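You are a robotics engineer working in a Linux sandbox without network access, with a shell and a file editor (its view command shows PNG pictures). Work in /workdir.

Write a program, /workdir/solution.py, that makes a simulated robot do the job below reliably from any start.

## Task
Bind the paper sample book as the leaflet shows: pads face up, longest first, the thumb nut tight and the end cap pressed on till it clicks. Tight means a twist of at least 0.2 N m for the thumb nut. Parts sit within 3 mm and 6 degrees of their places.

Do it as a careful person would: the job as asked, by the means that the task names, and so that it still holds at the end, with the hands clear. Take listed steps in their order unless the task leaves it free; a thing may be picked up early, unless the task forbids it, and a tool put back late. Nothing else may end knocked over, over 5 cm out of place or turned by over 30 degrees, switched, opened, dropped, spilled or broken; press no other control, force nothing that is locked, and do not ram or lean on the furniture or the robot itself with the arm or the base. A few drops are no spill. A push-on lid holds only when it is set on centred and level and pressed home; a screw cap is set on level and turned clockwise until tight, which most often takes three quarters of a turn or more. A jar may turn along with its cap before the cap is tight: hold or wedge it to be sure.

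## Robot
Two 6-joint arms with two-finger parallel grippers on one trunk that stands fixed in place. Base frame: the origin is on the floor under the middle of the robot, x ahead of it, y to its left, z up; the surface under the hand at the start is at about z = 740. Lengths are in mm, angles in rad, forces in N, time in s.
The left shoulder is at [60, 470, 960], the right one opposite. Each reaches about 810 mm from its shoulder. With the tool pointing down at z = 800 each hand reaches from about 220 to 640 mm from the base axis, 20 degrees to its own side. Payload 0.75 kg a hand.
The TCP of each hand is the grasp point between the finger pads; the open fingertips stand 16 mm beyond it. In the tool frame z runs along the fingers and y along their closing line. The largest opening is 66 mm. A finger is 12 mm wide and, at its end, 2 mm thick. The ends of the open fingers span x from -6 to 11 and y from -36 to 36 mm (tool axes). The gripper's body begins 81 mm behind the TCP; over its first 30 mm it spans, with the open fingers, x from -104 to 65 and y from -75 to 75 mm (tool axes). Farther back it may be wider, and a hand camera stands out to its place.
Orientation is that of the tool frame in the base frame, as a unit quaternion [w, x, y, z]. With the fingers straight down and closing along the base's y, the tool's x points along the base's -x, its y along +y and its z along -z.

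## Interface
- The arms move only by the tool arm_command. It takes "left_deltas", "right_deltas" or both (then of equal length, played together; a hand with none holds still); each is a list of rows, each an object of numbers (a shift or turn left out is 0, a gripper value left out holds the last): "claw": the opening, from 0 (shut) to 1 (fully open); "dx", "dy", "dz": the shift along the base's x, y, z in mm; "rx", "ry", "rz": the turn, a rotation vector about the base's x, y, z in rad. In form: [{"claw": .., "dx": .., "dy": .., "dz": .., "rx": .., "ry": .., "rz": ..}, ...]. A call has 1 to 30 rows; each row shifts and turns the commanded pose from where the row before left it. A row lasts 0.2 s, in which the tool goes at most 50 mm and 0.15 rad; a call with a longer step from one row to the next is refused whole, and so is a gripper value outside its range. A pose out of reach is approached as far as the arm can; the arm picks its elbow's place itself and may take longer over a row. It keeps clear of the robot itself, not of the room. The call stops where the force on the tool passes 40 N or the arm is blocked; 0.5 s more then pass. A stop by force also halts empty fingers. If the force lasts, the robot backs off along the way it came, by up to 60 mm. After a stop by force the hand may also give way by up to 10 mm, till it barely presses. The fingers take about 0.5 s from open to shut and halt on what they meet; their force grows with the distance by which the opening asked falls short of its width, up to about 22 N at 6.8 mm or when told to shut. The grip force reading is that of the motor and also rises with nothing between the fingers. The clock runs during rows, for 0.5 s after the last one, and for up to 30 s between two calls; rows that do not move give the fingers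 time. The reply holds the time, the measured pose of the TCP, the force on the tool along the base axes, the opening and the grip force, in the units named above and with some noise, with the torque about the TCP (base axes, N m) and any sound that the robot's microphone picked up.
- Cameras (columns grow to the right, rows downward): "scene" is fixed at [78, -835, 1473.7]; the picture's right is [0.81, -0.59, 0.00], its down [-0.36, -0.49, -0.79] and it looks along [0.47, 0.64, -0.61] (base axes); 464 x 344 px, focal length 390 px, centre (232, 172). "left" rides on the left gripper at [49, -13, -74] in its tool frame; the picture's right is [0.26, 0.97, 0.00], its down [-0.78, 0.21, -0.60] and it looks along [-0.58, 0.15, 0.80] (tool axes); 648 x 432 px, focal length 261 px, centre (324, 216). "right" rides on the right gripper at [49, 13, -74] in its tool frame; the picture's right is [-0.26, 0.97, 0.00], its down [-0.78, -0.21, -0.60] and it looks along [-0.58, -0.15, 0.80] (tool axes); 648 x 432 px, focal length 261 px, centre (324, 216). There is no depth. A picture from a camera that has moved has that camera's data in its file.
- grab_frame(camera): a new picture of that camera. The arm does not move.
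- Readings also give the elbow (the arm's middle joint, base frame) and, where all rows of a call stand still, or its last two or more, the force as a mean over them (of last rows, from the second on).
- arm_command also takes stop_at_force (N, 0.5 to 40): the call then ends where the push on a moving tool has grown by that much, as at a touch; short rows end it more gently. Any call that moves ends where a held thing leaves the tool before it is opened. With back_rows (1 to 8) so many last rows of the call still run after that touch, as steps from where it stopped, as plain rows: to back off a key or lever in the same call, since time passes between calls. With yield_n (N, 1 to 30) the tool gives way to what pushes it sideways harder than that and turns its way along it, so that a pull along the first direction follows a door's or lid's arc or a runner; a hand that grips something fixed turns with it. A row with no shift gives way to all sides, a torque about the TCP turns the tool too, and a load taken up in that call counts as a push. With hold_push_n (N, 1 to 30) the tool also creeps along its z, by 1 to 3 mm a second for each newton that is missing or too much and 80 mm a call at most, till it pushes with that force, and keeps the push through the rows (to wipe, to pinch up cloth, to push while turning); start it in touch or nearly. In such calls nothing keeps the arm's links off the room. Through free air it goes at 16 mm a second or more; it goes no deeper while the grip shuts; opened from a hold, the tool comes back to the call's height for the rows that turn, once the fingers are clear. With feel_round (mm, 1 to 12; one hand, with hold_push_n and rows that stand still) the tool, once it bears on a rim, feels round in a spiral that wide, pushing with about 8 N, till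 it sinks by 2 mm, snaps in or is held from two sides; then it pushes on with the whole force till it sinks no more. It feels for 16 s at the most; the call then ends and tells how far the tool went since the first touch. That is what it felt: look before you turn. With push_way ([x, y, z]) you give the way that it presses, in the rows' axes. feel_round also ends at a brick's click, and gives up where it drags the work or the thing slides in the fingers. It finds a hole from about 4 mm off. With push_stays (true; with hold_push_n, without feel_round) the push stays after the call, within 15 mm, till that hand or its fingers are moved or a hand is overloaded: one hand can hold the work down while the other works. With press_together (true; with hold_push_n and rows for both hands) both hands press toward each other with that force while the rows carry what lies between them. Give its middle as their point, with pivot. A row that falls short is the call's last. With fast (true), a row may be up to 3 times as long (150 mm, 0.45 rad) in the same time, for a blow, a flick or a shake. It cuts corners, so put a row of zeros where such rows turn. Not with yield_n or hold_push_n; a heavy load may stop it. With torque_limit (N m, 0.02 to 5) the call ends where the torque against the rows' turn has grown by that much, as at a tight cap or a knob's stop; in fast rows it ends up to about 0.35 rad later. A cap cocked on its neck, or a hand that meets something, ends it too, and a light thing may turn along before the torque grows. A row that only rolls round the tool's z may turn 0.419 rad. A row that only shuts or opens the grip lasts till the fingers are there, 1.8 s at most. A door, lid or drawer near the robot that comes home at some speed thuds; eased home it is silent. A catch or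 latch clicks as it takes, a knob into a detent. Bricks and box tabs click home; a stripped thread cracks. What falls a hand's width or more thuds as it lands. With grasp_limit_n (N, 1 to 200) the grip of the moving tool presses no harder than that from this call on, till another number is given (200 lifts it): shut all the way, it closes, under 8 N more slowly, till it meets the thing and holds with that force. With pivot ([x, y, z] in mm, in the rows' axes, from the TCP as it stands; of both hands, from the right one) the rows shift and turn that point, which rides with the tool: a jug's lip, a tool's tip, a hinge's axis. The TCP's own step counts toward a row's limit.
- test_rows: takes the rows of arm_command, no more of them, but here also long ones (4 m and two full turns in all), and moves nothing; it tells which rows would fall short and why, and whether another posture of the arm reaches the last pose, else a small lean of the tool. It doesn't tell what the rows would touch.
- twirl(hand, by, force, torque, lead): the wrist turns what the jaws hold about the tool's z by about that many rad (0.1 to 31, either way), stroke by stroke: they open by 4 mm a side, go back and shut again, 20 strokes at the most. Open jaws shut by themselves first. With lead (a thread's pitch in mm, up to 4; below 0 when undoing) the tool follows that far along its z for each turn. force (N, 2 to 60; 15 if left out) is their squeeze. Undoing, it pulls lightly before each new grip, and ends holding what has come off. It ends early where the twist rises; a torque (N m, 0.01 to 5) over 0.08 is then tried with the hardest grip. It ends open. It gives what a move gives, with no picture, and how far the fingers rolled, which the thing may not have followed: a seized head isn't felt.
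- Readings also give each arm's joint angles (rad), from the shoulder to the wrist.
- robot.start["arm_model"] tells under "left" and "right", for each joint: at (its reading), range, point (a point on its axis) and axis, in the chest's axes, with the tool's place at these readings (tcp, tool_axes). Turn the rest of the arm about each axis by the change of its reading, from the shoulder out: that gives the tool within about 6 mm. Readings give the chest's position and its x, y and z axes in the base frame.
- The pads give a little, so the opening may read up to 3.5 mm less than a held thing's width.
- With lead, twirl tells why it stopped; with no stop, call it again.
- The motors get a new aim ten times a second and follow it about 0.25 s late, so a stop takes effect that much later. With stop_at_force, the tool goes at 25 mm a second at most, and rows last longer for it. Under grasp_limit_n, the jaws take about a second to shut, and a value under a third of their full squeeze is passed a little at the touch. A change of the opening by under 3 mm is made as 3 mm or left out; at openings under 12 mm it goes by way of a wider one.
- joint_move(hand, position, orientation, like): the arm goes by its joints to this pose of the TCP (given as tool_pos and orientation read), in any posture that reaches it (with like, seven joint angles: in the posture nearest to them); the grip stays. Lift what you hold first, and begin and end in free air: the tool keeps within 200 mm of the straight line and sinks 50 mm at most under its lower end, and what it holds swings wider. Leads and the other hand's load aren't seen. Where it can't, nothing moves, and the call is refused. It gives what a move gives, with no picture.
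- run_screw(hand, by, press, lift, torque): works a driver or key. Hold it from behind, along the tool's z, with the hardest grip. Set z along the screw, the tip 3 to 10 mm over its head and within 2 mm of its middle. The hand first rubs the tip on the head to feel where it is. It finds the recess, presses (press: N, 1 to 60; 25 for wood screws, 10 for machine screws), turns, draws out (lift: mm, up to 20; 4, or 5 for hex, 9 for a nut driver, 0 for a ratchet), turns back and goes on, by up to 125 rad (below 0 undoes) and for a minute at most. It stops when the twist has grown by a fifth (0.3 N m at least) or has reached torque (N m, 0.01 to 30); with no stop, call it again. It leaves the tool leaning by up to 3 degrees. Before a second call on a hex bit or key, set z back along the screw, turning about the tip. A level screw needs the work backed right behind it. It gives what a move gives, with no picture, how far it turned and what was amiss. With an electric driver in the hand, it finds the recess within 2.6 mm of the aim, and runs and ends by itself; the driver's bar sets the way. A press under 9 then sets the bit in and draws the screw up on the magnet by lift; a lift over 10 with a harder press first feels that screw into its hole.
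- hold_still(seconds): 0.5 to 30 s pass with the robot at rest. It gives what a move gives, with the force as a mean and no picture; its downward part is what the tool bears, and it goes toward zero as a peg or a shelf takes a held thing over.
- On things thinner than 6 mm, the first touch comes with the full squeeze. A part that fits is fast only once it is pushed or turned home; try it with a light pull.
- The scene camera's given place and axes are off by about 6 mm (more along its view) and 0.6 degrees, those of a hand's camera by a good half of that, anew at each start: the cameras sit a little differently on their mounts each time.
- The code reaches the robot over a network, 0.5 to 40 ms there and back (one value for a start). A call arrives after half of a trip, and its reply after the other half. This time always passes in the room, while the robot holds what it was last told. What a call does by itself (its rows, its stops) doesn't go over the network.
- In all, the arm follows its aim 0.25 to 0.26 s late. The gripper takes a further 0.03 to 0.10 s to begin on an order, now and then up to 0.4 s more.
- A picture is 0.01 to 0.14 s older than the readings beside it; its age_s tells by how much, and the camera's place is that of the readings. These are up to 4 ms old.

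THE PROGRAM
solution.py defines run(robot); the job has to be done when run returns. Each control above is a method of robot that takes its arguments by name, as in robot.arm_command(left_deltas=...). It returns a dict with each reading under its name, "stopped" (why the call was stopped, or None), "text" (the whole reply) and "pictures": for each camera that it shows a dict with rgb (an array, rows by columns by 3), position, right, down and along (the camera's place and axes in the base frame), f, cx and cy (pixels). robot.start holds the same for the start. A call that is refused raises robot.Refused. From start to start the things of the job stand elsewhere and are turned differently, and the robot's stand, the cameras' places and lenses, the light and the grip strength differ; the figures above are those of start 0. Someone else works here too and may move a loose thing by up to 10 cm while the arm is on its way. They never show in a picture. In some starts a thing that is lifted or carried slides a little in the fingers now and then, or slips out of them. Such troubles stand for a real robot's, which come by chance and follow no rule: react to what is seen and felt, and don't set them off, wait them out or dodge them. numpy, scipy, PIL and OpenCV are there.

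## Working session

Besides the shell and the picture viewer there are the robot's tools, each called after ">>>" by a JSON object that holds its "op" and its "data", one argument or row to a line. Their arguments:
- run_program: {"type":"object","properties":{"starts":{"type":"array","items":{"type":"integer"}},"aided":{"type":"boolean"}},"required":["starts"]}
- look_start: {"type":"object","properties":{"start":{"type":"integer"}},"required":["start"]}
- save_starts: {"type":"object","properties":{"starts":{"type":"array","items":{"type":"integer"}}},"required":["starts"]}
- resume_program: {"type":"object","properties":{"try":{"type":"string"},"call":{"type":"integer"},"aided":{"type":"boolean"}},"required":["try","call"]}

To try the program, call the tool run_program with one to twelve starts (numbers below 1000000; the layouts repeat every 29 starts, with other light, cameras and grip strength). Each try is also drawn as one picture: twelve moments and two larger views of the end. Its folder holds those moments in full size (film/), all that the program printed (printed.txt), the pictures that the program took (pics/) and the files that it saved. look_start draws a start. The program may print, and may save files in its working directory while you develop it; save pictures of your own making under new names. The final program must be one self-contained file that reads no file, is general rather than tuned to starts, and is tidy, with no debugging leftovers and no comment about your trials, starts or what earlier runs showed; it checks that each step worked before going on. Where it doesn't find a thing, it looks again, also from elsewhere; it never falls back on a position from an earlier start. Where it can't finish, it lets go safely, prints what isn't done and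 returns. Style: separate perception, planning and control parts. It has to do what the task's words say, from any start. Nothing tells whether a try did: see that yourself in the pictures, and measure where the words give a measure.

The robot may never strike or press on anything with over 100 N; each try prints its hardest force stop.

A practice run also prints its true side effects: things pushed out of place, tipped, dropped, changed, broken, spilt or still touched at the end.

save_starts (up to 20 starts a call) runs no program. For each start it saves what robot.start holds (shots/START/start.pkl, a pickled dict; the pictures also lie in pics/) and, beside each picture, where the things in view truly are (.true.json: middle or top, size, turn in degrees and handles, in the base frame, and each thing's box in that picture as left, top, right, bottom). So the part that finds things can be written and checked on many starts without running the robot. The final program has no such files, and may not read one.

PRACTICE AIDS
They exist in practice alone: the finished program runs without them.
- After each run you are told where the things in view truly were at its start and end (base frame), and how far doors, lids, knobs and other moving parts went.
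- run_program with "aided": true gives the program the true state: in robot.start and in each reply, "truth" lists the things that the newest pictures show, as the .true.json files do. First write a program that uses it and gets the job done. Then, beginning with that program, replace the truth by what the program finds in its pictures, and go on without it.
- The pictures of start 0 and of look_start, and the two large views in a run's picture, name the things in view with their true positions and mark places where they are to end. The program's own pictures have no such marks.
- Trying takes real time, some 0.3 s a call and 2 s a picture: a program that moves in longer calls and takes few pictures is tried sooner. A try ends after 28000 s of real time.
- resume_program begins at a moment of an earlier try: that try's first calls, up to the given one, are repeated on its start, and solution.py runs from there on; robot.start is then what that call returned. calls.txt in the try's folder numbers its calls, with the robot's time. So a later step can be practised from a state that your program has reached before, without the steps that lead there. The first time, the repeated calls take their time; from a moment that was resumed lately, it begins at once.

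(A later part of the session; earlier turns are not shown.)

```bash
cd /workdir; cat src/p50_planning.py
```

```text
# =============================================================================
# Planning: grasps, clearance, routes for the parts, and places to look from.
# =============================================================================

FULL_OPENING = 66.0
DOWN = pose(np.diag([-1.0, 1.0, -1.0]))  # fingers straight down, the camera toward -x
TIP_CORNERS = np.array([[7.7, 0.0, 15.8], [-2.5, 0.0, 15.0]])
HAND_BODY = np.array([[-104.0, -75.0, -220.0], [65.0, 75.0, -81.0]])
CAMERA_BODY = np.array([[45.0, -40.0, -81.0], [72.0, 40.0, -68.0]])
HAND_CORNERS = np.array([[0.0, 75, -81], [0, -75, -81], [55, 0, -65], [-104, 0, -111], [-28, 0, -81], [0, 0, 0]])
TRUNK = (192.0, 866.0)  # the robot keeps its hands ahead of this x while they are below this z
HOVER = 45.0
NUT_GRIP = 20.5  # height of the TCP over the nut's underside as it is turned


@dataclass(eq=False)
class Grasp:
    tool: np.ndarray  # in the part's frame
    width: float
    cost: float
    binding: bool  # whether the part can go on the posts in this grasp

    @property
    def opening(self):
        return min(FULL_OPENING, self.width + 18.0)


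def grasps_for(part):
    """Edge grasps: the tool leans about its closing line, away from the camera's side if positive."""
    body, (long, wide, _), middle = part.body, part.size, part.body.middle[2]
    if body.round:
        holds = [(0.0, turn, wide, True) for turn in np.arange(24) * np.pi / 12]
    else:
        spots = [3.0, POST_PITCH / 2] + ([25.0] if part is PLATE else [body.middle[0], body.high[0] - 14.0])
        holds = [(x, turn, wide, x in spots[:2]) for x in spots for turn in (0.0, np.pi)]
        holds += [(body.middle[0], turn, long, False) for turn in (-np.pi / 2, np.pi / 2) if long < 60.0]
    floor = max(2.0, body.low[2] - 0.5) if body.round else 0.3
    grasps = []
    for (x, turn, width, binding), lean in product(holds, np.arange(-0.8, 0.7, 0.2).round(1)):
        aslant = spin(1, lean) @ DOWN @ shift(0.0 if body.round else -FINGERTIP[0])
        back = (floor - middle - carry(aslant, TIP_CORNERS)[:, 2].min()) / np.cos(lean)
        cost = 2.0 * (lean - 0.2 * (not body.round)) ** 2 + abs(x - body.middle[0]) / 60.0
        binding &= lean == 0.0 if body.round else abs(lean) < 0.5
        grasps.append(Grasp(shift(x, 0.0, middle) @ spin(2, turn) @ aslant @ shift(z=-back), width, cost, binding))
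    return grasps


def strain(chain, tools, reserve=14.0):
    """How near tool poses come to the arm's limits and singularities; infinite beyond them."""
    q, spare = chain.solve(tools)
    corners = HAND_CORNERS @ np.swapaxes(tools[..., :3, :3], -1, -2) + tools[..., None, :3, 3]
    apart = np.minimum((corners[..., ::2] - TRUNK).max(axis=-1).min(axis=-1),
                       length(tools[..., :2, 3] - chain.base[:2, 3]) - 215.0)
    room = np.minimum(q - chain.limits[:, 0], chain.limits[:, 1] - q)
    room[..., 4] = np.minimum(room[..., 4], q[..., 4] - 0.2)
    cost = (np.exp(-np.maximum(room, 0.0) / 0.15).sum(axis=-1) + np.exp(-np.maximum(spare, 0.0) / 30.0)
            + np.exp(-np.maximum(apart, 0.0) / 15.0) + 0.2 * q[..., 3] ** 2)
    return np.where((room.min(axis=-1) > 0.025) & (spare > reserve) & (apart > 0.0) & (np.abs(q[..., 3]) < 2.0), cost, np.inf)


def clearance(tools, opening, points, shut=None, load=None):
    """Least distance from the hand at these poses to the points, the table and the leaflet at its back.

    The fingers count from their opening to shut; load is a held part and its pose in the tool frame.
    """
    tools = tools.reshape(-1, 4, 4)
    corners = np.array(list(product(*HAND_BODY.T)) + list(product(*CAMERA_BODY.T)))
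    if load:
        corners = np.vstack([corners, carry(load[1], np.array(list(product(*zip(load[0].body.low, load[0].body.high)))))])
    corners = corners @ tools[:, :3, :3].transpose(0, 2, 1) + tools[:, None, :3, 3]
    height = corners[..., 2] - TABLE
    least = np.minimum(height, 0.8 * (735.0 + 0.7 * height - corners[..., 0])).min(axis=1)
    if len(points) == 0:
        return least

    def outside(box, spots):
        return np.maximum(box[0] - spots, spots - box[1]).max(axis=-1)

    seen = (points.astype(np.float32) - tools[:, None, :3, 3]) @ tools[:, :3, :3]
    x, y, back = seen[..., 0], np.abs(seen[..., 1]), FINGERTIP[2] - seen[..., 2]
    inner = np.reshape(opening if shut is None else shut, (-1, 1)) / 2
    outer = np.reshape(opening, (-1, 1)) / 2 + 3.0
    fingers = np.max([-back, -3.0 - 0.36 * back - x, x - 8.0 - 0.2 * back, inner - y, y - outer - 0.43 * back], axis=0)
    gaps = [fingers, outside(HAND_BODY, seen), outside(CAMERA_BODY, seen)]
    if load:
        gaps.append(load[0].body.outside(carry(inverse(load[1]), seen)))
    return np.minimum(least, np.min(gaps, axis=(0, 2)))


def backed(tools, distance):
    return tools @ shift(z=-distance)


def sight(target, turn, lean, distance, angle=0.3):
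    """A tool pose whose camera has the target at a distance, and at an angle from the fingers' direction."""
    ahead = np.array([49.0 - distance * np.sin(angle), 0.0, -75.0 + distance * np.cos(angle)])
    return shift(*target) @ spin(2, turn) @ spin(1, lean) @ DOWN @ shift(*-ahead)


def release_height(part, grip=None):
    """A part is let go just over its seat, with the fingertips clear of that and the hand clear of the tall post."""
    tips = 0.0 if grip is None else carry(inverse(grip), TIP_CORNERS)[:, 2].min()
    return max(SEATS[part] + 1.5, 8.0) + max(0.0, -tips)


@dataclass
class Route:
    hand: str
    grasp: Grasp
    cost: float
    spot: np.ndarray = None  # where the part is put down on its way; None if it goes to the posts


@dataclass
class Pull:
    hand: str
    tool: np.ndarray  # with the fingertips on the part's top
    step: np.ndarray
    blocker: Thing  # what has to be taken out of the way first, if anything


class Planner:
    def __init__(self, world, eyes):
        self.world, self.eyes = world, eyes
        self.grasps = {part: grasps_for(part) for part in PARTS + [POST]}
        self.setbacks = {}  # part: grasps that have failed on it where it lies

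    def obstacles(self, without=(), near=None, within=260.0):
        places = [(thing, T) for thing, T in self.eyes.places() if thing not in without]
        points = np.vstack([carry(T, solid.skin()) for thing, T in places for solid in thing.solids] + [np.zeros((0, 3))])
        return points if near is None else points[length(points[:, :2] - near[:2]) < within]

    def pick_costs(self, hand, part, T, points=None):
        """What each of a part's grasps costs a hand where the part lies at T, among obstacles if those are given."""
        chain, grasps = self.world.chain(hand), self.grasps[part]
        held = np.array([grasp.tool for grasp in grasps])
        tools = T @ held
        costs = strain(chain, tools) + 0.3 * strain(chain, backed(tools, HOVER), 6.0) + [grasp.cost for grasp in grasps]
        for failed in self.setbacks.get(part, []):
            costs += 2.0 * (np.abs(held[:, :3, 1] @ failed.tool[:3, 1]) > 0.9) + [grasp is failed for grasp in grasps]
        fit = np.flatnonzero(np.isfinite(costs))
        if len(fit) and points is not None:
            tools = tools[fit]
            openings, widths = np.array([[grasps[k].opening, grasps[k].width] for k in fit]).T
            foot = carry(T, part.body.rim)[:, 2].min()
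            room = clearance(tools, openings, points if foot > REST - 6.0 else np.vstack([points, self.eyes.rails]), widths)
            tips = (tools[:, 2, :3] @ TIP_CORNERS.T).min(axis=1) + tools[:, 2, 3] - np.abs(tools[:, 2, 1]) * openings / 2
            sunk = np.maximum(0.0, min(TABLE, foot) - tips)
            costs[fit] += np.where((room > 1.0) & (sunk < 2.6), 4.0 * np.exp(-np.abs(room) / 4.0) + 1.5 * sunk, np.inf)
        return costs

    def bind_costs(self, hand, part, stand):
        """What it costs a hand to bring a part down the posts in each of its grasps."""
        chain, grasps = self.world.chain(hand), self.grasps[part]
        held = np.array([grasp.tool for grasp in grasps])
        costs = np.where([grasp.binding for grasp in grasps], 0.0, np.inf)
        for height in (release_height(part), TALL_POST + 25.0):
            if part.body.round:
                costs += strain(chain, self.upright(hand, carry(stand, height * UP) + held[0, 2, 3] * UP, 0.0))
            else:
                costs += strain(chain, stand @ shift(z=height) @ held)
        if not part.body.round:
            costs += 1.5 * (held[:, 0, 0] > 0)  # the tall post is best seen on the camera's side
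            costs += (held @ np.r_[FINGERTIP, 1.0])[:, 0] / 8.0  # a touch on the post tilts a part that is held far from it
        return costs

    def upright(self, hand, point, roll):
        """The tool straight down at a point, with its last joint at the given angle."""
        T = shift(*point) @ DOWN
        return T @ spin(2, roll - self.world.chain(hand).solve(T)[0][5])

    def can_bind(self, hand, stand):
        return all(np.isfinite(self.bind_costs(hand, part, stand)).any() for part in (SLABS[0], PLATE, NUT))

    def route(self, part, hands, to_posts=True, favoured=None):
        """The cheapest way for one of the hands to take a part to the posts, or else to a handier spot."""
        stand, T, grasps = self.world.poses[STAND], self.world.poses[part], self.grasps[part]
        bonus = [2.0 * (grasp is favoured) for grasp in grasps]
        picks = {hand: self.pick_costs(hand, part, T, self.obstacles([part], T[:3, 3])) - bonus for hand in hands}
        routes = []
        for hand in hands if to_posts else ():
            costs = picks[hand] + self.bind_costs(hand, part, stand)
            routes.append(Route(hand, grasps[costs.argmin()], costs.min()))
        if all(route.cost > 12.0 for route in routes):
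            spots, spot_costs = self.spots(part)
            for hand in hands:
                for k in np.argsort(picks[hand])[:40]:
                    if 8.0 + picks[hand][k] < min([route.cost for route in routes] + [np.inf]) and len(spots):
                        costs = spot_costs + strain(self.world.chain(hand), spots @ grasps[k].tool)
                        costs += length(spots[:, :2, 3] - T[:2, 3]) / 500.0
                        routes.append(Route(hand, grasps[k], 8.0 + picks[hand][k] + costs.min(), spots[costs.argmin()]))
        return min((route for route in routes if np.isfinite(route.cost)), key=lambda route: route.cost, default=None)

    def aside(self, arm):
        """A free spot on which the held part can be put down as it now sits in the fingers."""
        spots, costs = self.spots(arm.held)
        tools = spots @ inverse(arm.grip)
        costs = np.minimum(costs, 30.0) + strain(arm.chain, tools) + length(tools[:, :2, 3] - arm.tool()[:2, 3]) / 500.0
        return spots[costs.argmin()] if np.isfinite(costs).any() else None

    def spots(self, part):
        """Free places on the table from which a hand can bind the part, and their costs."""
        body = part.body
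        yaws = np.arange(12) * np.pi / 6
        spots = np.array([level(x, y, TABLE, yaw) for x in np.arange(260.0, 520.0, 24.0)
                          for y in np.arange(-480.0, 481.0, 24.0) for yaw in yaws]) @ shift(-body.middle[0])
        outline = body.skin()[::3] @ spots[:, :3, :3].transpose(0, 2, 1) + spots[:, None, :3, 3]
        room = self.eyes.floor.room(outline, self.obstacles([part])).min(axis=1)
        spots, room = spots[room > 18.0], room[room > 18.0]
        costs = np.full(len(spots), np.inf)
        if STAND not in self.world.poses:
            return spots, costs
        for hand in self.world.nominal:
            bind = self.bind_costs(hand, part, self.world.poses[STAND])
            bind = np.minimum(bind, bind.min() + 9.0)  # in another grasp the hand has to move it once more
            for k in np.argsort(bind)[:1 if body.round else None]:
                if np.isfinite(bind[k]):
                    grasp = self.grasps[part][k]
                    costs = np.minimum(costs, bind[k] + grasp.cost + strain(self.world.chain(hand), spots @ grasp.tool, 20.0))
        costs += 4.0 * np.exp(-(room - 22.0) / 15.0)
        costs += 3.0 * np.exp(-(length(spots[:, :2, 3] - self.world.poses[STAND][:2, 3]) - 60.0) / 30.0)
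        return spots, costs

    def fingertips_on(self, part):
        """A hand and its pose with the fingertips on a part's top, if one reaches there."""
        T = self.world.poses[part]
        top = carry(T, part.body.middle + part.size[2] / 2 * UP)
        hand = min(self.world.nominal, key=lambda h: length(top - self.world.nominal[h].base[:3, 3]))
        chain = self.world.chain(hand)
        outward = np.arctan2(*(top - chain.base[:3, 3])[1::-1])
        leans, turns = np.array(list(product(np.arange(-0.9, 0.0, 0.1), np.arange(-2, 4) * np.pi / 6))).T
        tools = shift(*top) @ spin(2, outward + turns) @ spin(1, leans) @ DOWN @ shift(*-TIP_CORNERS[0])
        costs = (3.0 * strain(chain, tools, 6.0) + strain(chain, shift(z=25.0) @ tools, 3.0) - leans + 0.5 * np.abs(turns)
                 + np.exp(-clearance(tools, 20.0, self.obstacles([part], top)) / 3.0))
        return (hand, tools[costs.argmin()]) if np.isfinite(costs.min()) else None

    def pull(self, part, staying=()):
        """For a part that no hand can take where it lies: how to slide it to where one can."""
        T, touch = self.world.poses[part], self.fingertips_on(part)
        middle, rim = carry(T, part.body.middle), carry(T, part.body.rim[::3])
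        on_rest = rim[:, 2].min() > REST - 6.0
        ways = unit(T[:3, 1] * [[1, 1, 0], [-1, -1, 0]]) if on_rest else circle(12)
        loose = {other: carry(P, other.body.skin()) for other, P in self.world.poses.items()
                 if other not in (part, STAND, *staying)}

        def gaps(step, points):
            return part.body.outside(carry(inverse(T), points - step) * [1, 1, 0])

        options = []
        for cleared, way in product(([], list(loose)), ways) if touch else ():
            points, cost = self.obstacles([part, *cleared], middle, 320.0), 4.0 * bool(cleared)
            for step in np.arange(8.0, 140.0, 8.0)[:, None] * way:
                if (gaps(step, points) < np.minimum(6.0, gaps(0.0, points))).any():
                    break
                swept = (rim + step)[gaps(-step, rim) > 10.0]
                cost += 0.15 + (0.0 if on_rest else 0.3 * (self.eyes.floor.room(swept, points) < 3.0).sum())
                both = [self.pick_costs(touch[0], part, shift(*step - short * way) @ T, points).min() for short in (0.0, 7.0)]
                options.append((cost + max(both), step, cleared))
        cost, step, cleared = min(options, key=lambda option: option[0], default=(np.inf, None, []))
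        blocker = min(cleared, key=lambda other: min(gaps(k * step, loose[other]).min() for k in (0.5, 1.0)), default=None)
        return Pull(*touch, step, blocker) if np.isfinite(cost) else None

    def drag(self):
        """For a stand out of reach: a hand, its grasp on a post, the shift to make, and where the stand ends."""
        stand = self.world.poses[STAND]
        loose = self.obstacles([STAND, *self.eyes.bound], stand[:3, 3], 400.0)
        outline = STAND.body.rim[::4]
        options = []
        for x, way in product((0.0, POST_PITCH), circle(24)):
            T, cost = stand, 0.0
            for step in range(1, 30):
                tail = carry(T, np.array([x + 120.0, 0.0, 0.0]))
                post = carry(stand, np.array([x, 0.0, 0.0])) + 8.0 * step * way
                T = level(*post, np.arctan2(*(tail - post)[1::-1])) @ shift(-x)
                spots = carry(T, outline)
                swept = spots[STAND.body.outside(carry(inverse(stand), spots)) > 12.0]
                cost += 0.1 + 0.03 * (self.eyes.floor.room(swept, loose) < 3.0).sum()
                if min(length(T[:2, 3] - chain.base[:2, 3]) for chain in self.world.nominal.values()) < 548.0:
                    options.append((cost + abs(wrap(heading(T) - heading(stand))), x, 8.0 * step * way, T))
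                    break
        stack = max([20.0] + [T[2, 3] + part.size[2] + 3.0 for part, T in self.eyes.bound.items()])
        for _, x, step, T in sorted(options, key=lambda option: option[0])[:20]:
            if x > 0.0 and stack > SHORT_POST - 15.0:
                continue
            post, choices = stand @ shift(x, 0.0, stack), []
            for hand in self.world.nominal:
                costs = self.pick_costs(hand, POST, post, self.obstacles()) + self.pick_costs(hand, POST, shift(*step) @ post)
                costs -= [3.0 * abs((post @ grasp.tool)[:3, 1] @ unit(step)) for grasp in self.grasps[POST]]  # a jaw pushes it
                choices.append((costs.min(), hand, self.grasps[POST][costs.argmin()]))
            cost, hand, grasp = min(choices, key=lambda choice: choice[0])
            if np.isfinite(cost):
                return hand, post @ grasp.tool, step, T
        return None

    def lifted(self, arm):
        """The tool pose that has a part just taken up in free air, off the posts if it hung on them."""
        tool, stand = arm.tool(), self.world.poses[STAND]
        posts = carry(inverse(tool @ arm.grip) @ stand, np.array([[0.0, 0.0, 0.0], [POST_PITCH, 0.0, 0.0]]))
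        posts[:, 2] = 0.0
        if arm.held.body.outside(posts).min() < 0.0:
            return shift(z=stand[2, 3] + TALL_POST + 20.0 - (tool @ arm.grip)[2, 3]) @ tool
        for inward in (0.0, 6.0, 12.0):
            lifted = shift(*inward * unit(arm.chain.base[:2, 3] - tool[:2, 3]), 35.0) @ tool
            if np.isfinite(strain(arm.chain, lifted)):
                break
        return lifted

    @staticmethod
    def raised(chain, tool, z, spare=6.0):
        """A tool pose lifted to a height, and drawn in as far as it must be to stay within reach."""
        T = shift(z=z - tool[2, 3]) @ tool
        T[:2, 3] += unit(chain.base[:2, 3] - T[:2, 3]) * max(0.0, spare - chain.solve(T)[1])
        return T

    def path(self, arm, goal):
        """Postures by which an arm gets to a goal posture without touching anything."""
        chain, points = arm.chain, self.obstacles([arm.held])
        load = arm.held and (arm.held, arm.grip)

        def room(a, b):
            count = int(np.abs(b - a).max() / 0.07) + 2
            tools = np.array([chain.tool(q) for q in np.linspace(a, b, count)])
            return clearance(tools, arm.opening, points, load=load).min()

        def high(q, z):
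            T = chain.tool(q)
            if T[2, 3] > z - 10.0:
                return q
            up = chain.solve(self.raised(chain, T, z, 20.0))[0]
            return up if np.abs(up - q)[[3, 5]].max() < 0.8 else np.r_[up[:3], q[3:]]

        wanted = min(25.0, room(arm.q, arm.q) - 3.0, room(goal, goal) - 3.0)
        for z in (0.0, 840.0, 890.0, 930.0, 970.0, 1020.0):
            first, last = high(arm.q, z), high(goal, z)
            for way in ([first, goal], [last, goal], [first, last, goal]):
                way = [b for a, b in zip([arm.q] + way, way) if a is not b]
                if all(room(a, b) >= wanted for a, b in zip([arm.q] + way, way)):
                    return way
        return way

    def views(self, arm, thing, near, tools=None, wide=False):
        """Tool poses from which a hand sees a thing well, the best and nearest to the pose near first."""
        chain, T = arm.chain, self.world.poses[thing]
        if tools is None:
            target = carry(T, np.array([14.0, 0.0, 50.0]) if thing is STAND else thing.body.middle)
            if near is not None and length(near[:2, 3] - target[:2]) < 90.0:
                target[:2] = (target[:2] + near[:2, 3]) / 2
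            tools = np.array([sight(target, turn, lean, distance) for turn in np.arange(12) * np.pi / 6
                              for lean in (0.3, 0.0, -0.3) for distance in ((260.0, 330.0) if wide else (150.0, 200.0, 280.0))])
            tools = tools if near is None or wide else np.vstack([[backed(near, HOVER)], tools])
        q = arm.q if near is None else chain.solve(near)[0]
        costs = 0.1 * strain(chain, tools) + 0.1 * length((chain.solve(tools)[0] - q) * [2, 2, 2, 1, 1, 1])
        load = arm.held and (arm.held, arm.grip)
        points = self.obstacles([arm.held], T[:3, 3], 400.0)
        view, rated = self.eyes.view(arm), []
        for k in np.argsort(costs)[:30]:
            if np.isfinite(costs[k]) and clearance(tools[k], arm.opening, points, load=load)[0] > 14.0:
                view.camera = tools[k] @ self.world.mounts[arm.hand]
                rated.append((costs[k] + view.doubt(self.eyes.look_of(thing), T, self.eyes.screens(thing, arm, tools[k])), k))
        return [tools[k] for _, k in sorted(rated)]

    def sweep(self, shifted=0.0):
        """Hands and tool poses from which the whole table is seen, strip by strip."""
        rows = (300.0, 400.0, 500.0, 600.0, 700.0)
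        for hand, y, xs in (("left", 230.0, rows), ("right", -110.0, rows[::-1]), ("right", -460.0, rows)):
            for x in xs:
                target = np.array([x + shifted, y + shifted, TABLE])
                tools = np.array([sight(target, shifted / 150.0, lean, 410.0, 0.2) for lean in np.arange(0.2, -0.7, -0.1)])
                costs = strain(self.world.chain(hand), tools) + 0.15 * np.arange(len(tools))
                if np.isfinite(costs.min()):
                    yield hand, tools[costs.argmin()]
```

```bash
cd /workdir; cat src/p60_control.py; cat dev/trace.py; cat dev/sm.py; cat dev/nn.sh; cat dev/ed.py
```

```text
# =============================================================================
# Control: one soft arm, moved to true poses with its joints' friction made up for.
# =============================================================================

ROW_TIME = 0.2
# Per joint: how far the command lies beyond the joint at rest, and the half width of its friction band.
FRICTION = np.array([[0.0, 2.5], [-20.0, 18.0], [-5.0, 4.5], [0.0, 3.0], [-3.0, 3.5], [0.0, 3.0]]) * 1e-3
SLIP = np.array([1.5, 2.0, 3.5, 3.0, 3.5, 3.0]) * 1e-3  # how far from that a joint may come to rest


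class Dropped(Exception):
    """The held part has left the fingers."""


class Arm:
    def __init__(self, robot, hand, world):
        self.robot, self.hand, self.world = robot, hand, world
        self.nominal = world.nominal[hand]
        self.held, self.grip = None, None  # the part in the fingers and its pose in the tool frame
        self.heard = ""
        self.lag = FRICTION.copy()
        self.lag_doubt = np.array([np.diag(d) ** 2 for d in ([2, 1], [8, 4], [4, 1.5], [2, 1], [3, 1], [2, 1])]) * 1e-6
        self.read(robot.start)
        self.command = self.nominal.tool(self.q)
        self.synced = False  # whether the robot's commanded pose is known to be that
        self.swaying = False

    def read(self, reply):
        """Takes as joint angles those that best agree with both the read angles and the read tool pose."""
        w, x, y, z = reply[self.hand + "_orientation"]
        read = pose(Rotation.from_quat([x, y, z, w]).as_matrix(), reply[self.hand + "_tool_pos"])
        q = self.nominal.angles(reply[self.hand + "_joint angles"])
        weights = np.repeat([1 / 0.15, 1 / 0.0007], 3)
        A = np.vstack([self.nominal.jacobian(q) * weights[:, None], np.eye(6) / 0.0006])
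        b = np.r_[difference(read, self.nominal.tool(q)) * weights, np.zeros(6)]
        self.q = q + np.linalg.lstsq(A, b, rcond=None)[0]
        self.opening = reply[self.hand + "_grip_width"]
        self.reply = reply
        self.heard += str(reply.get("heard", ""))

    def take(self, reply, guided=False):
        """Takes in the reply to a motion, which the robot may have guided by force; tells whether it ran through."""
        self.read(reply)
        if reply["stopped"] or guided:
            self.command, self.synced = self.nominal.tool(self.q), False
        if self.held and self.opening < min(self.held.size[:2]) - 8.0:
            raise Dropped(self)
        return not reply["stopped"]

    @property
    def chain(self):
        return self.world.chain(self.hand)

    def tool(self):
        return self.chain.tool(self.q)

    def aim(self, q, way):
        return q + self.lag[:, 0] + way * self.lag[:, 1]

    def learn(self, aim, way):
        """Updates the friction model from where a free move has ended."""
        for j, doubt in enumerate(self.lag_doubt):
            doubt += np.diag([0.0005, 0.0]) ** 2
            if way[j]:
                h = np.array([1.0, way[j]])
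                variance = h @ doubt @ h + SLIP[j] ** 2
                surprise = np.clip(aim[j] - self.q[j] - h @ self.lag[j], -3.0 * variance ** 0.5, 3.0 * variance ** 0.5)
                gain = doubt @ h / variance
                self.lag[j] += gain * surprise
                doubt -= np.outer(gain, h @ doubt)
        self.lag[:, 1] = np.clip(self.lag[:, 1], 0.4 * FRICTION[:, 1], 2.0 * FRICTION[:, 1])

    def swing(self, q, splits=2):
        """Goes by the joints to a posture; this also sets the commanded pose anew."""
        way = np.where(np.abs(q - self.q) > 0.02, np.sign(q - self.q), 0.0)
        way[1] = -1.0 * way.any()  # the shoulder may end on either side of its friction: rather too high than too low
        aim = np.clip(self.aim(q, way), *self.nominal.limits.T)
        command, far = self.nominal.tool(aim), np.abs(q - self.q)[1:3].sum()
        x, y, z, w = Rotation.from_matrix(command[:3, :3]).as_quat().tolist()
        try:
            reply = self.robot.joint_move(hand=self.hand, position=command[:3, 3].tolist(), orientation=[w, x, y, z],
                                          like=self.nominal.reading(aim))
        except self.robot.Refused:
            return splits > 0 and self.swing((self.q + q) / 2, splits - 1) and self.swing(q, splits - 1)
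        self.command, self.synced, self.swaying = command, True, True
        self.lag_doubt[:, 0, 0] += (0.5 * SLIP) ** 2
        self.lag_doubt[1] += (0.015 * far) ** 2 * np.array([[1.0, -0.7], [-0.7, 1.0]])
        return self.take(reply)

    def come_to_rest(self):
        if self.swaying:
            self.swaying = False
            self.take(self.robot.hold_still(seconds=0.5))

    def relax(self, push=0.0):
        """Takes the load off the joints' friction, but for a share of it by which the shoulder pushes down."""
        self.follow([self.q], False, push * np.eye(6)[1])

    def move(self, goal, speed=80.0, free=True):
        """Moves the tool along a straight line; free tells that it should touch nothing."""
        chain, start = self.chain, self.tool()
        gap = difference(goal, start)
        count = int(max(length(gap[:3]), 200.0 * length(gap[3:])) / (speed * ROW_TIME)) + 1
        self.follow([chain.solve(blend(start, goal, (k + 1) / count))[0] for k in range(count)], free)
        return difference(self.tool(), goal)

    def turn(self, turns, speed=30.0, free=True):
        """Turns some joints and leaves the others to their friction, which is the finest way to move."""
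        count = int(length(self.chain.jacobian(self.q)[:3] @ turns) / (speed * ROW_TIME)) + 1
        self.follow(list(np.linspace(self.q, self.q + turns, count + 1)[1:]), free)

    def roll(self, angle, step=0.14, **options):
        """Turns the last joint's command on, and no other; tells whether nothing stopped it."""
        step = step if self.synced else min(step, 0.14)
        count = int(abs(angle) / step) + 1
        row = dict(zip(("rx", "ry", "rz"), (self.command[:3, 2] * angle / count).tolist()))
        self.command = self.command @ spin(2, angle)
        return self.send([row] * count + [{"dz": 0.0}], **options)

    def twist(self):
        """The torque with which what is held resists a clockwise turn."""
        return -np.dot(self.reply[self.hand + "_ft_torque"], self.nominal.tool(self.q)[:3, 2])

    def press(self, force):
        """Pushes along the fingers for a while."""
        self.send([{"dz": 0.0}] * 12, hold_push_n=force)

    def feel_round(self):
        """Feels in a small spiral for the place where what is held sinks."""
        self.send([{"dz": 0.0}] * 3, hold_push_n=8.0, feel_round=4.0, push_way=[0.0, 0.0, -1.0])

    def lower(self, drop, speed=20.0):
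        """Lowers the tool by the shoulder alone."""
        self.turn(np.eye(6)[1] * -drop / self.chain.jacobian(self.q)[2, 1], speed, free=False)

    def turns_to(self, goal, point):
        """Turns of the shoulder and the wrist that put a point of the tool, and its roll, as at a goal pose."""
        chain, q, joints = self.chain, self.q.copy(), [1, 3, 4, 5]
        for _ in range(3):
            tool, J = chain.tool(q), chain.jacobian(q)
            J[:3] += np.cross(J[3:].T, tool[:3, :3] @ point).T
            miss = np.r_[carry(goal, point) - carry(tool, point), difference(goal, tool)[5]]
            q[joints] += np.linalg.solve(J[[0, 1, 2, 5]][:, joints], miss)
        return q - self.q

    def follow(self, postures, free, sense=0.0):
        """Goes through postures, one a row; sense tells which way joints that stay are to push."""
        if not self.synced:
            self.swing(self.q, 0)
        steps = np.diff([self.q] + postures, axis=0)
        ways = np.where(np.abs(steps) > 3e-4 / len(steps), np.sign(steps), sense)
        aims = [self.aim(self.q, 0.8 * ways[0])] + [self.aim(q, way) for q, way in zip(postures, ways)]
        rows = []
        for aim in aims:
            command = self.nominal.tool(aim)
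            step = difference(command, self.command)
            parts = int(max(length(step[:3]) / 49.0, length(step[3:]) / 0.148)) + 1
            rows += [dict(zip(("dx", "dy", "dz", "rx", "ry", "rz"), (step / parts).tolist()))] * parts
            self.command = command
        ended = self.send(rows + [{"dz": 0.0}])
        if ended and free and self.synced and self.nominal.solve(self.command)[1] > 20.0:
            self.learn(aims[-1], ways[-1])

    def send(self, rows, **options):
        """Plays rows; tells whether all of them ran."""
        self.swaying = False
        return all(self.take(self.robot.arm_command(**{self.hand + "_deltas": rows[first:first + 30]}, **options),
                             "hold_push_n" in options) for first in range(0, len(rows), 30))

    def set_opening(self, opening):
        self.send([{"claw": float(np.clip(opening / FULL_OPENING, 0.0, 1.0))}])


# ---- development only ----
import pickle as _pickle, time as _time, functools as _ft, traceback as _tb
np.set_printoptions(precision=2,suppress=True,linewidth=200)
class Recorder:
    def __init__(s,robot):
        s._r=robot; s.start=robot.start; s.Refused=robot.Refused; s.log=[('start',{},robot.start,0.)]; s.t=0; s.notes=[]; s.moves=[]; s.seen={}
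    def __getattr__(s,name):
        f=getattr(s._r,name)
        def call(**kw):
            try: r=f(**kw)
            except s.Refused as e:
                s.log.append((name,kw,'refused: '+str(e),0)); note('REFUSED',name,str(e)[:150]); raise
            s.log.append((name,kw,r,_time.process_time())); s.t=r.get('time_s',s.t)
            ex=[l for l in r.get('text','').split('\n') if l and not l.startswith(('left','right','chest','time','stops so','truth'))]
            if ex and name!='grab_frame': note('!',name,*ex)
            for t in r.get('truth',[]):
                c=np.r_[t['centre'],t['yaw'],t['tilt']];n=t['name']
                if not any(k in n for k in('sample','cover','clamp p','thumb','end cap')): continue
                o=s.seen.get(n);s.seen[n]=c
                if o is not None and (np.abs(c-o)>[1.5,1.5,1.5,2.5,2.5]).any(): note('T',n.split()[0] if 'stand' not in n else 'stand',o,'->',c)
            return r
        return call
_R=None;_depth=[0]
def note(*a):
    _R.notes.append(f"{_R.t:6.1f} #{len(_R.log)-1:<4d}"+' '*_depth[0]+' '.join(_f(x) for x in a))
def _f(x):
    if isinstance(x,Thing): return x.name.split()[0]
    if isinstance(x,Arm): return x.hand[0].upper()
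    if isinstance(x,Route): return f"route[{x.hand} c{x.cost:.1f} {_g(x.grasp)} {'' if x.spot is None else _f(x.spot)}]"
    if isinstance(x,Grasp): return _g(x)
    if isinstance(x,Pull): return f'pull[{x.hand} {_f(x.tool)} {x.step} {_f(x.blocker)}]'
    if isinstance(x,Sighting): return f"sh{x.share:.2f} sc{x.score:.2f} sp{x.spill:.2f} mk{x.marks:.2f}"
    if isinstance(x,Picture): return 'pic'
    if isinstance(x,np.ndarray) and x.shape==(4,4): return f"({x[0,3]:.1f},{x[1,3]:.1f},{x[2,3]:.1f} y{np.degrees(heading(x)):.1f} s{np.degrees(min(slope(x),np.pi-slope(x))):.1f})"
    if isinstance(x,float): return f"{x:.2f}"
    if isinstance(x,(list,tuple)): return '['+' '.join(_f(y) for y in x[:5])+']'
    return str(x)
def _g(g):
    d=-g.tool[:3,2];return f"x{g.tool[0,3]:.0f} lean{np.degrees(np.arcsin(g.tool[2,0])):.0f} turn{np.degrees(np.arctan2(-g.tool[0,1],g.tool[1,1])):.0f} w{g.width:.0f}"
def _wrap(cls,name,after=None,enter=True):
    f=getattr(cls,name,None)
    if f is None: return
    def g(self,*a,**k):
        if enter: note('>',name,*a)
        _depth[0]+=1
        try: r=f(self,*a,**k)
        finally: _depth[0]-=1
        x=after(self,r,*a,**k) if after else [r]
        if x is not None and (after or r is not None): note('<',name,*x)
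        return r
    setattr(cls,name,g)
_D=np.array([1,1,1,57.3,57.3,57.3])
for _n in 'bind sweep inspect drag_stand haul pull approach pick recover put_down aim thread check_seat press_on set_aside turn_over restore_stand tighten withdraw'.split(): _wrap(Binder,_n)
_wrap(Binder,'line_up',lambda s,r,arm,*a,**k:[difference(s.offset(arm),np.eye(4))*_D],False)
_wrap(Binder,'reached',lambda s,r,arm,h,*a,**k:[h,r,difference(s.offset(arm),np.eye(4))*_D if arm.held else ''],False)
_tn=Arm.turn
def _tn2(s,turns,*a,**k):
    q=s.q;_tn(s,turns,*a,**k);note('turn',(turns*1e3).round(1),'err',((s.q-q-turns)*1e3).round(1),s.chain.jacobian(q)[:3]@(s.q-q-turns))
Arm.turn=_tn2
import io as _io,os as _os
class _P(_pickle.Pickler):
    def persistent_id(s,o):
        if isinstance(o,Thing): return 'T'+o.name
        if isinstance(o,Recorder): return 'R'
        if isinstance(o,Planner): return 'P'
        if isinstance(o,type) and globals().get(o.__name__) is o and o.__module__==World.__module__: return 'C'+o.__name__
class _U(_pickle.Unpickler):
    def persistent_load(s,i): return _R if i=='R' else None if i=='P' else globals()[i[1:]] if i[0]=='C' else {t.name:t for t in THINGS+[POST]}[i[1:]]
    def find_class(s,m,n): return globals()[n] if n in('World','Arm','Eyes','Chain','Floor','Route','Grasp') else super().find_class(m,n)
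def checkpoint(B,name):
    b=_io.BytesIO();_P(b).dump(dict(vars(B)));import zlib;open(f'cp_{name}.pkl','wb').write(zlib.compress(b.getvalue(),1));note('checkpoint',name)
def restore(path):
    B=Binder.__new__(Binder);vars(B).update(_U(_io.BytesIO(__import__('zlib').decompress(open(path,'rb').read()))).load());B.planner=Planner(B.world,B.eyes);return B
_bd=Binder.bind
def _bd2(s,part):
    if part not in s.eyes.bound: checkpoint(s,part.name.split()[0])
    return _bd(s,part)
Binder.bind=_bd2
_wrap(World,'observe',lambda s,r,hand,th,g:[hand[0],th,g,s.poses[th]],False)
_wrap(Arm,'set_opening',lambda s,r,o:[s,float(o),s.opening] if o==0 else None,False)
_wrap(Arm,'move',lambda s,r,goal,*a,**k:[s,goal,r*_D,s.reply[s.hand+'_force']],False)
_mg=Eyes.measure_grip
def _mg2(s,arm,pic,*a,**k):
    g0=arm.grip;r=_mg(s,arm,pic,*a,**k);note('grip',r,difference(inverse(g0)@arm.grip,np.eye(4))*_D,'tip',carry(inverse(arm.grip),FINGERTIP));return r
Eyes.measure_grip=_mg2
_ln=Arm.learn
def _ln2(s,aim,way):
    _R.moves.append((s.hand,len(_R.log)-1,s._before,aim,way,s.q,s.lag.copy()));_ln(s,aim,way)
Arm.learn=_ln2
_fo=Arm.follow
def _fo2(s,*a,**k):
    s._before=s.q;return _fo(s,*a,**k)
Arm.follow=_fo2
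_wrap(Planner,'pull',None,False);_wrap(Arm,'feel_round');_wrap(Eyes,'on_stand',lambda s,r,arm,pic,part,*a:[part,None if r is None else difference(r,np.eye(4))*_D],False)
_wrap(Arm,'roll',lambda s,r,a,*x,**k:[float(a),r,s.q[5],s.twist(),s.opening],False)
_wrap(Arm,'press',lambda s,r,f:[f,s.tool(),s.reply[s.hand+'_force'],s.heard],False)
_ft0=Picture.fit
def _ft2(s,thing,*a):
    r=_ft0(s,thing,*a)
    if _VERBOSE and r: note('  fit',thing,r,r.pose)
    return r
_VERBOSE=False
Picture.fit=_ft2
_run=run
def run(robot):
    global _R
    _R=Recorder(robot)
    try: _run(_R)
    except Exception: note(_tb.format_exc());print(_tb.format_exc()[-600:])
    finally:
        open('notes.txt','w').write('\n'.join(_R.notes)+'\n')
        _pickle.dump(_R.seen,open('seen.pkl','wb'));_pickle.dump(_R.log,open('log.pkl','wb'));_pickle.dump(_R.moves,open('moves.pkl','wb'));print('cpu',round(_time.process_time()))
"""summary of runs: verdict from the truth, retries and anomalies"""
import sys,re,glob,pickle,numpy as np,os
np.set_printoptions(precision=1,suppress=True,linewidth=200)
ORD='white pink yellow blue green orange purple cream red cover clamp thumb end'.split()
LEN=[168,157,146,135,124,113,102,91,80,70,56]
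def verdict(d):
    last=pickle.load(open(d+'/seen.pkl','rb')) if os.path.exists(d+'/seen.pkl') else None
    if not last: return '?'
    g={('stand' if 'stand' in k else k.split()[0]):v for k,v in last.items()};S=g['stand'];a=np.radians(S[3]);R=np.array([[np.cos(a),np.sin(a)],[-np.sin(a),np.cos(a)]]);bad=[]
    Z=[757.5+7*k for k in range(9)]+[819.5,825,835,853];X=[l/2-14 for l in LEN]+[0,0]
    for n,x,z in zip(ORD,X,Z):
        if n not in g: bad.append(n+'?');continue
        p=g[n];e=np.r_[R@(p[:2]-S[:2])+[70.2-x,0],p[2]-z];y=(p[3]-S[3]+180)%360-180
        if n=='clamp': y=(y+90)%180-90
        if n in('thumb','end'): y=0
        if np.abs(e).max()>2.6 or abs(y)>4 or p[4]>4 or (n=='end' and p[2]>853): bad.append(f'{n}{e}y{y}t{p[4]}')
    return 'OK' if not bad else 'BAD '+' '.join(bad[:3])+(' ...' if len(bad)>3 else '')
for pat in sys.argv[1:]:
  for d in sorted(glob.glob(f'/workdir/runs/{pat}*'),key=lambda d:(d.split('/')[-1][:3],int(d.split('start')[1]))):
    N=open(d+'/notes.txt').read().split('\n');part=None;ev=[];cnt={}
    for l in N:
        m=re.match(r'\s*([\d.]+) #(\d+) *(.*)',l)
        if not m:
            if 'Error' in l: ev.append(l)
            continue
        i,t=m.group(2),m.group(3)
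        def add(x): ev.append(f'{part}#{i}:{x}')
        if t.startswith('> bind'): part=t.split()[2][:3];picks=0
        if t.startswith('> pick'):
            picks+=1
            if picks>2: add('pick%d'%picks)
        if t.startswith('< reached') and 'False' in t: add('miss'+t.split()[2][:2])
        if t.startswith(('> sweep','> pull','> drag','> feel','> set_aside','> turn_over','> restore','> recover')) and part: add(t.split()[1])
        if t.startswith('< aim False') or t.startswith('< check_seat False'): add(t.split()[1]+'F')
        if t.startswith('grip False'): add('gripF')
        if t.startswith('grip True'):
            v=np.array(re.search(r'\[(.*?)\]',t).group(1).split(),float)
            if np.abs(v[:3]).max()>3.0 or np.abs(v[3:]).max()>4: add(f'slid{np.abs(v[:3]).max():.0f}mm{np.abs(v[3:]).max():.0f}deg')
        if t.startswith('!') and not any(k in t for k in('snap','torque grew','since the first')): add(t[2:90].replace('arm_command','').replace('the commanded pose is now the measured one',''))
        if t.startswith('T '):
            n=t.split()[1];o,c=[np.array(x.split(),float) for x in re.findall(r'\[(.*?)\]',t)]
            if (n[:3]!=part and np.abs(o-c)[:3].max()>6 and (n=='stand' or c[2]<757 and o[2]<757 and n!='white')) or (c[4]>30 and o[4]<=30 and c[2]<775): add(f'T {n}{o}->{c}')
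    print(d.split('/')[-1],N[-2].split()[0],verdict(d),open(d+'/printed.txt').read().strip().replace('\n',' | ')[-200:]);print('    ','; '.join(ev[:40]))
#!/bin/bash
# nn.sh run from to [grep -v pattern]
awk -v a=$2 -v b=$3 '{n=substr($2,2)+0} (n>=a && n<=b)' /workdir/runs/$1/notes.txt | grep -v -E "${4:-XXXX}" | sed 's/  */ /g; s/^ *[0-9.]* //' | cut -c1-170
def sub(path,*pairs):
    p='/workdir/'+path;s=open(p).read()
    for a,b in zip(pairs[::2],pairs[1::2]):
        assert s.count(a)==1,(path,s.count(a),a[:70])
        s=s.replace(a,b)
    open(p,'w').write(s)
def between(path,a,b,new):
    p='/workdir/'+path;s=open(p).read();assert s.count(a)==1,(s.count(a),a);i=s.index(a);j=s.index(b,i+len(a)) if b else len(s);open(p,'w').write(s[:i]+new+s[j:])
```

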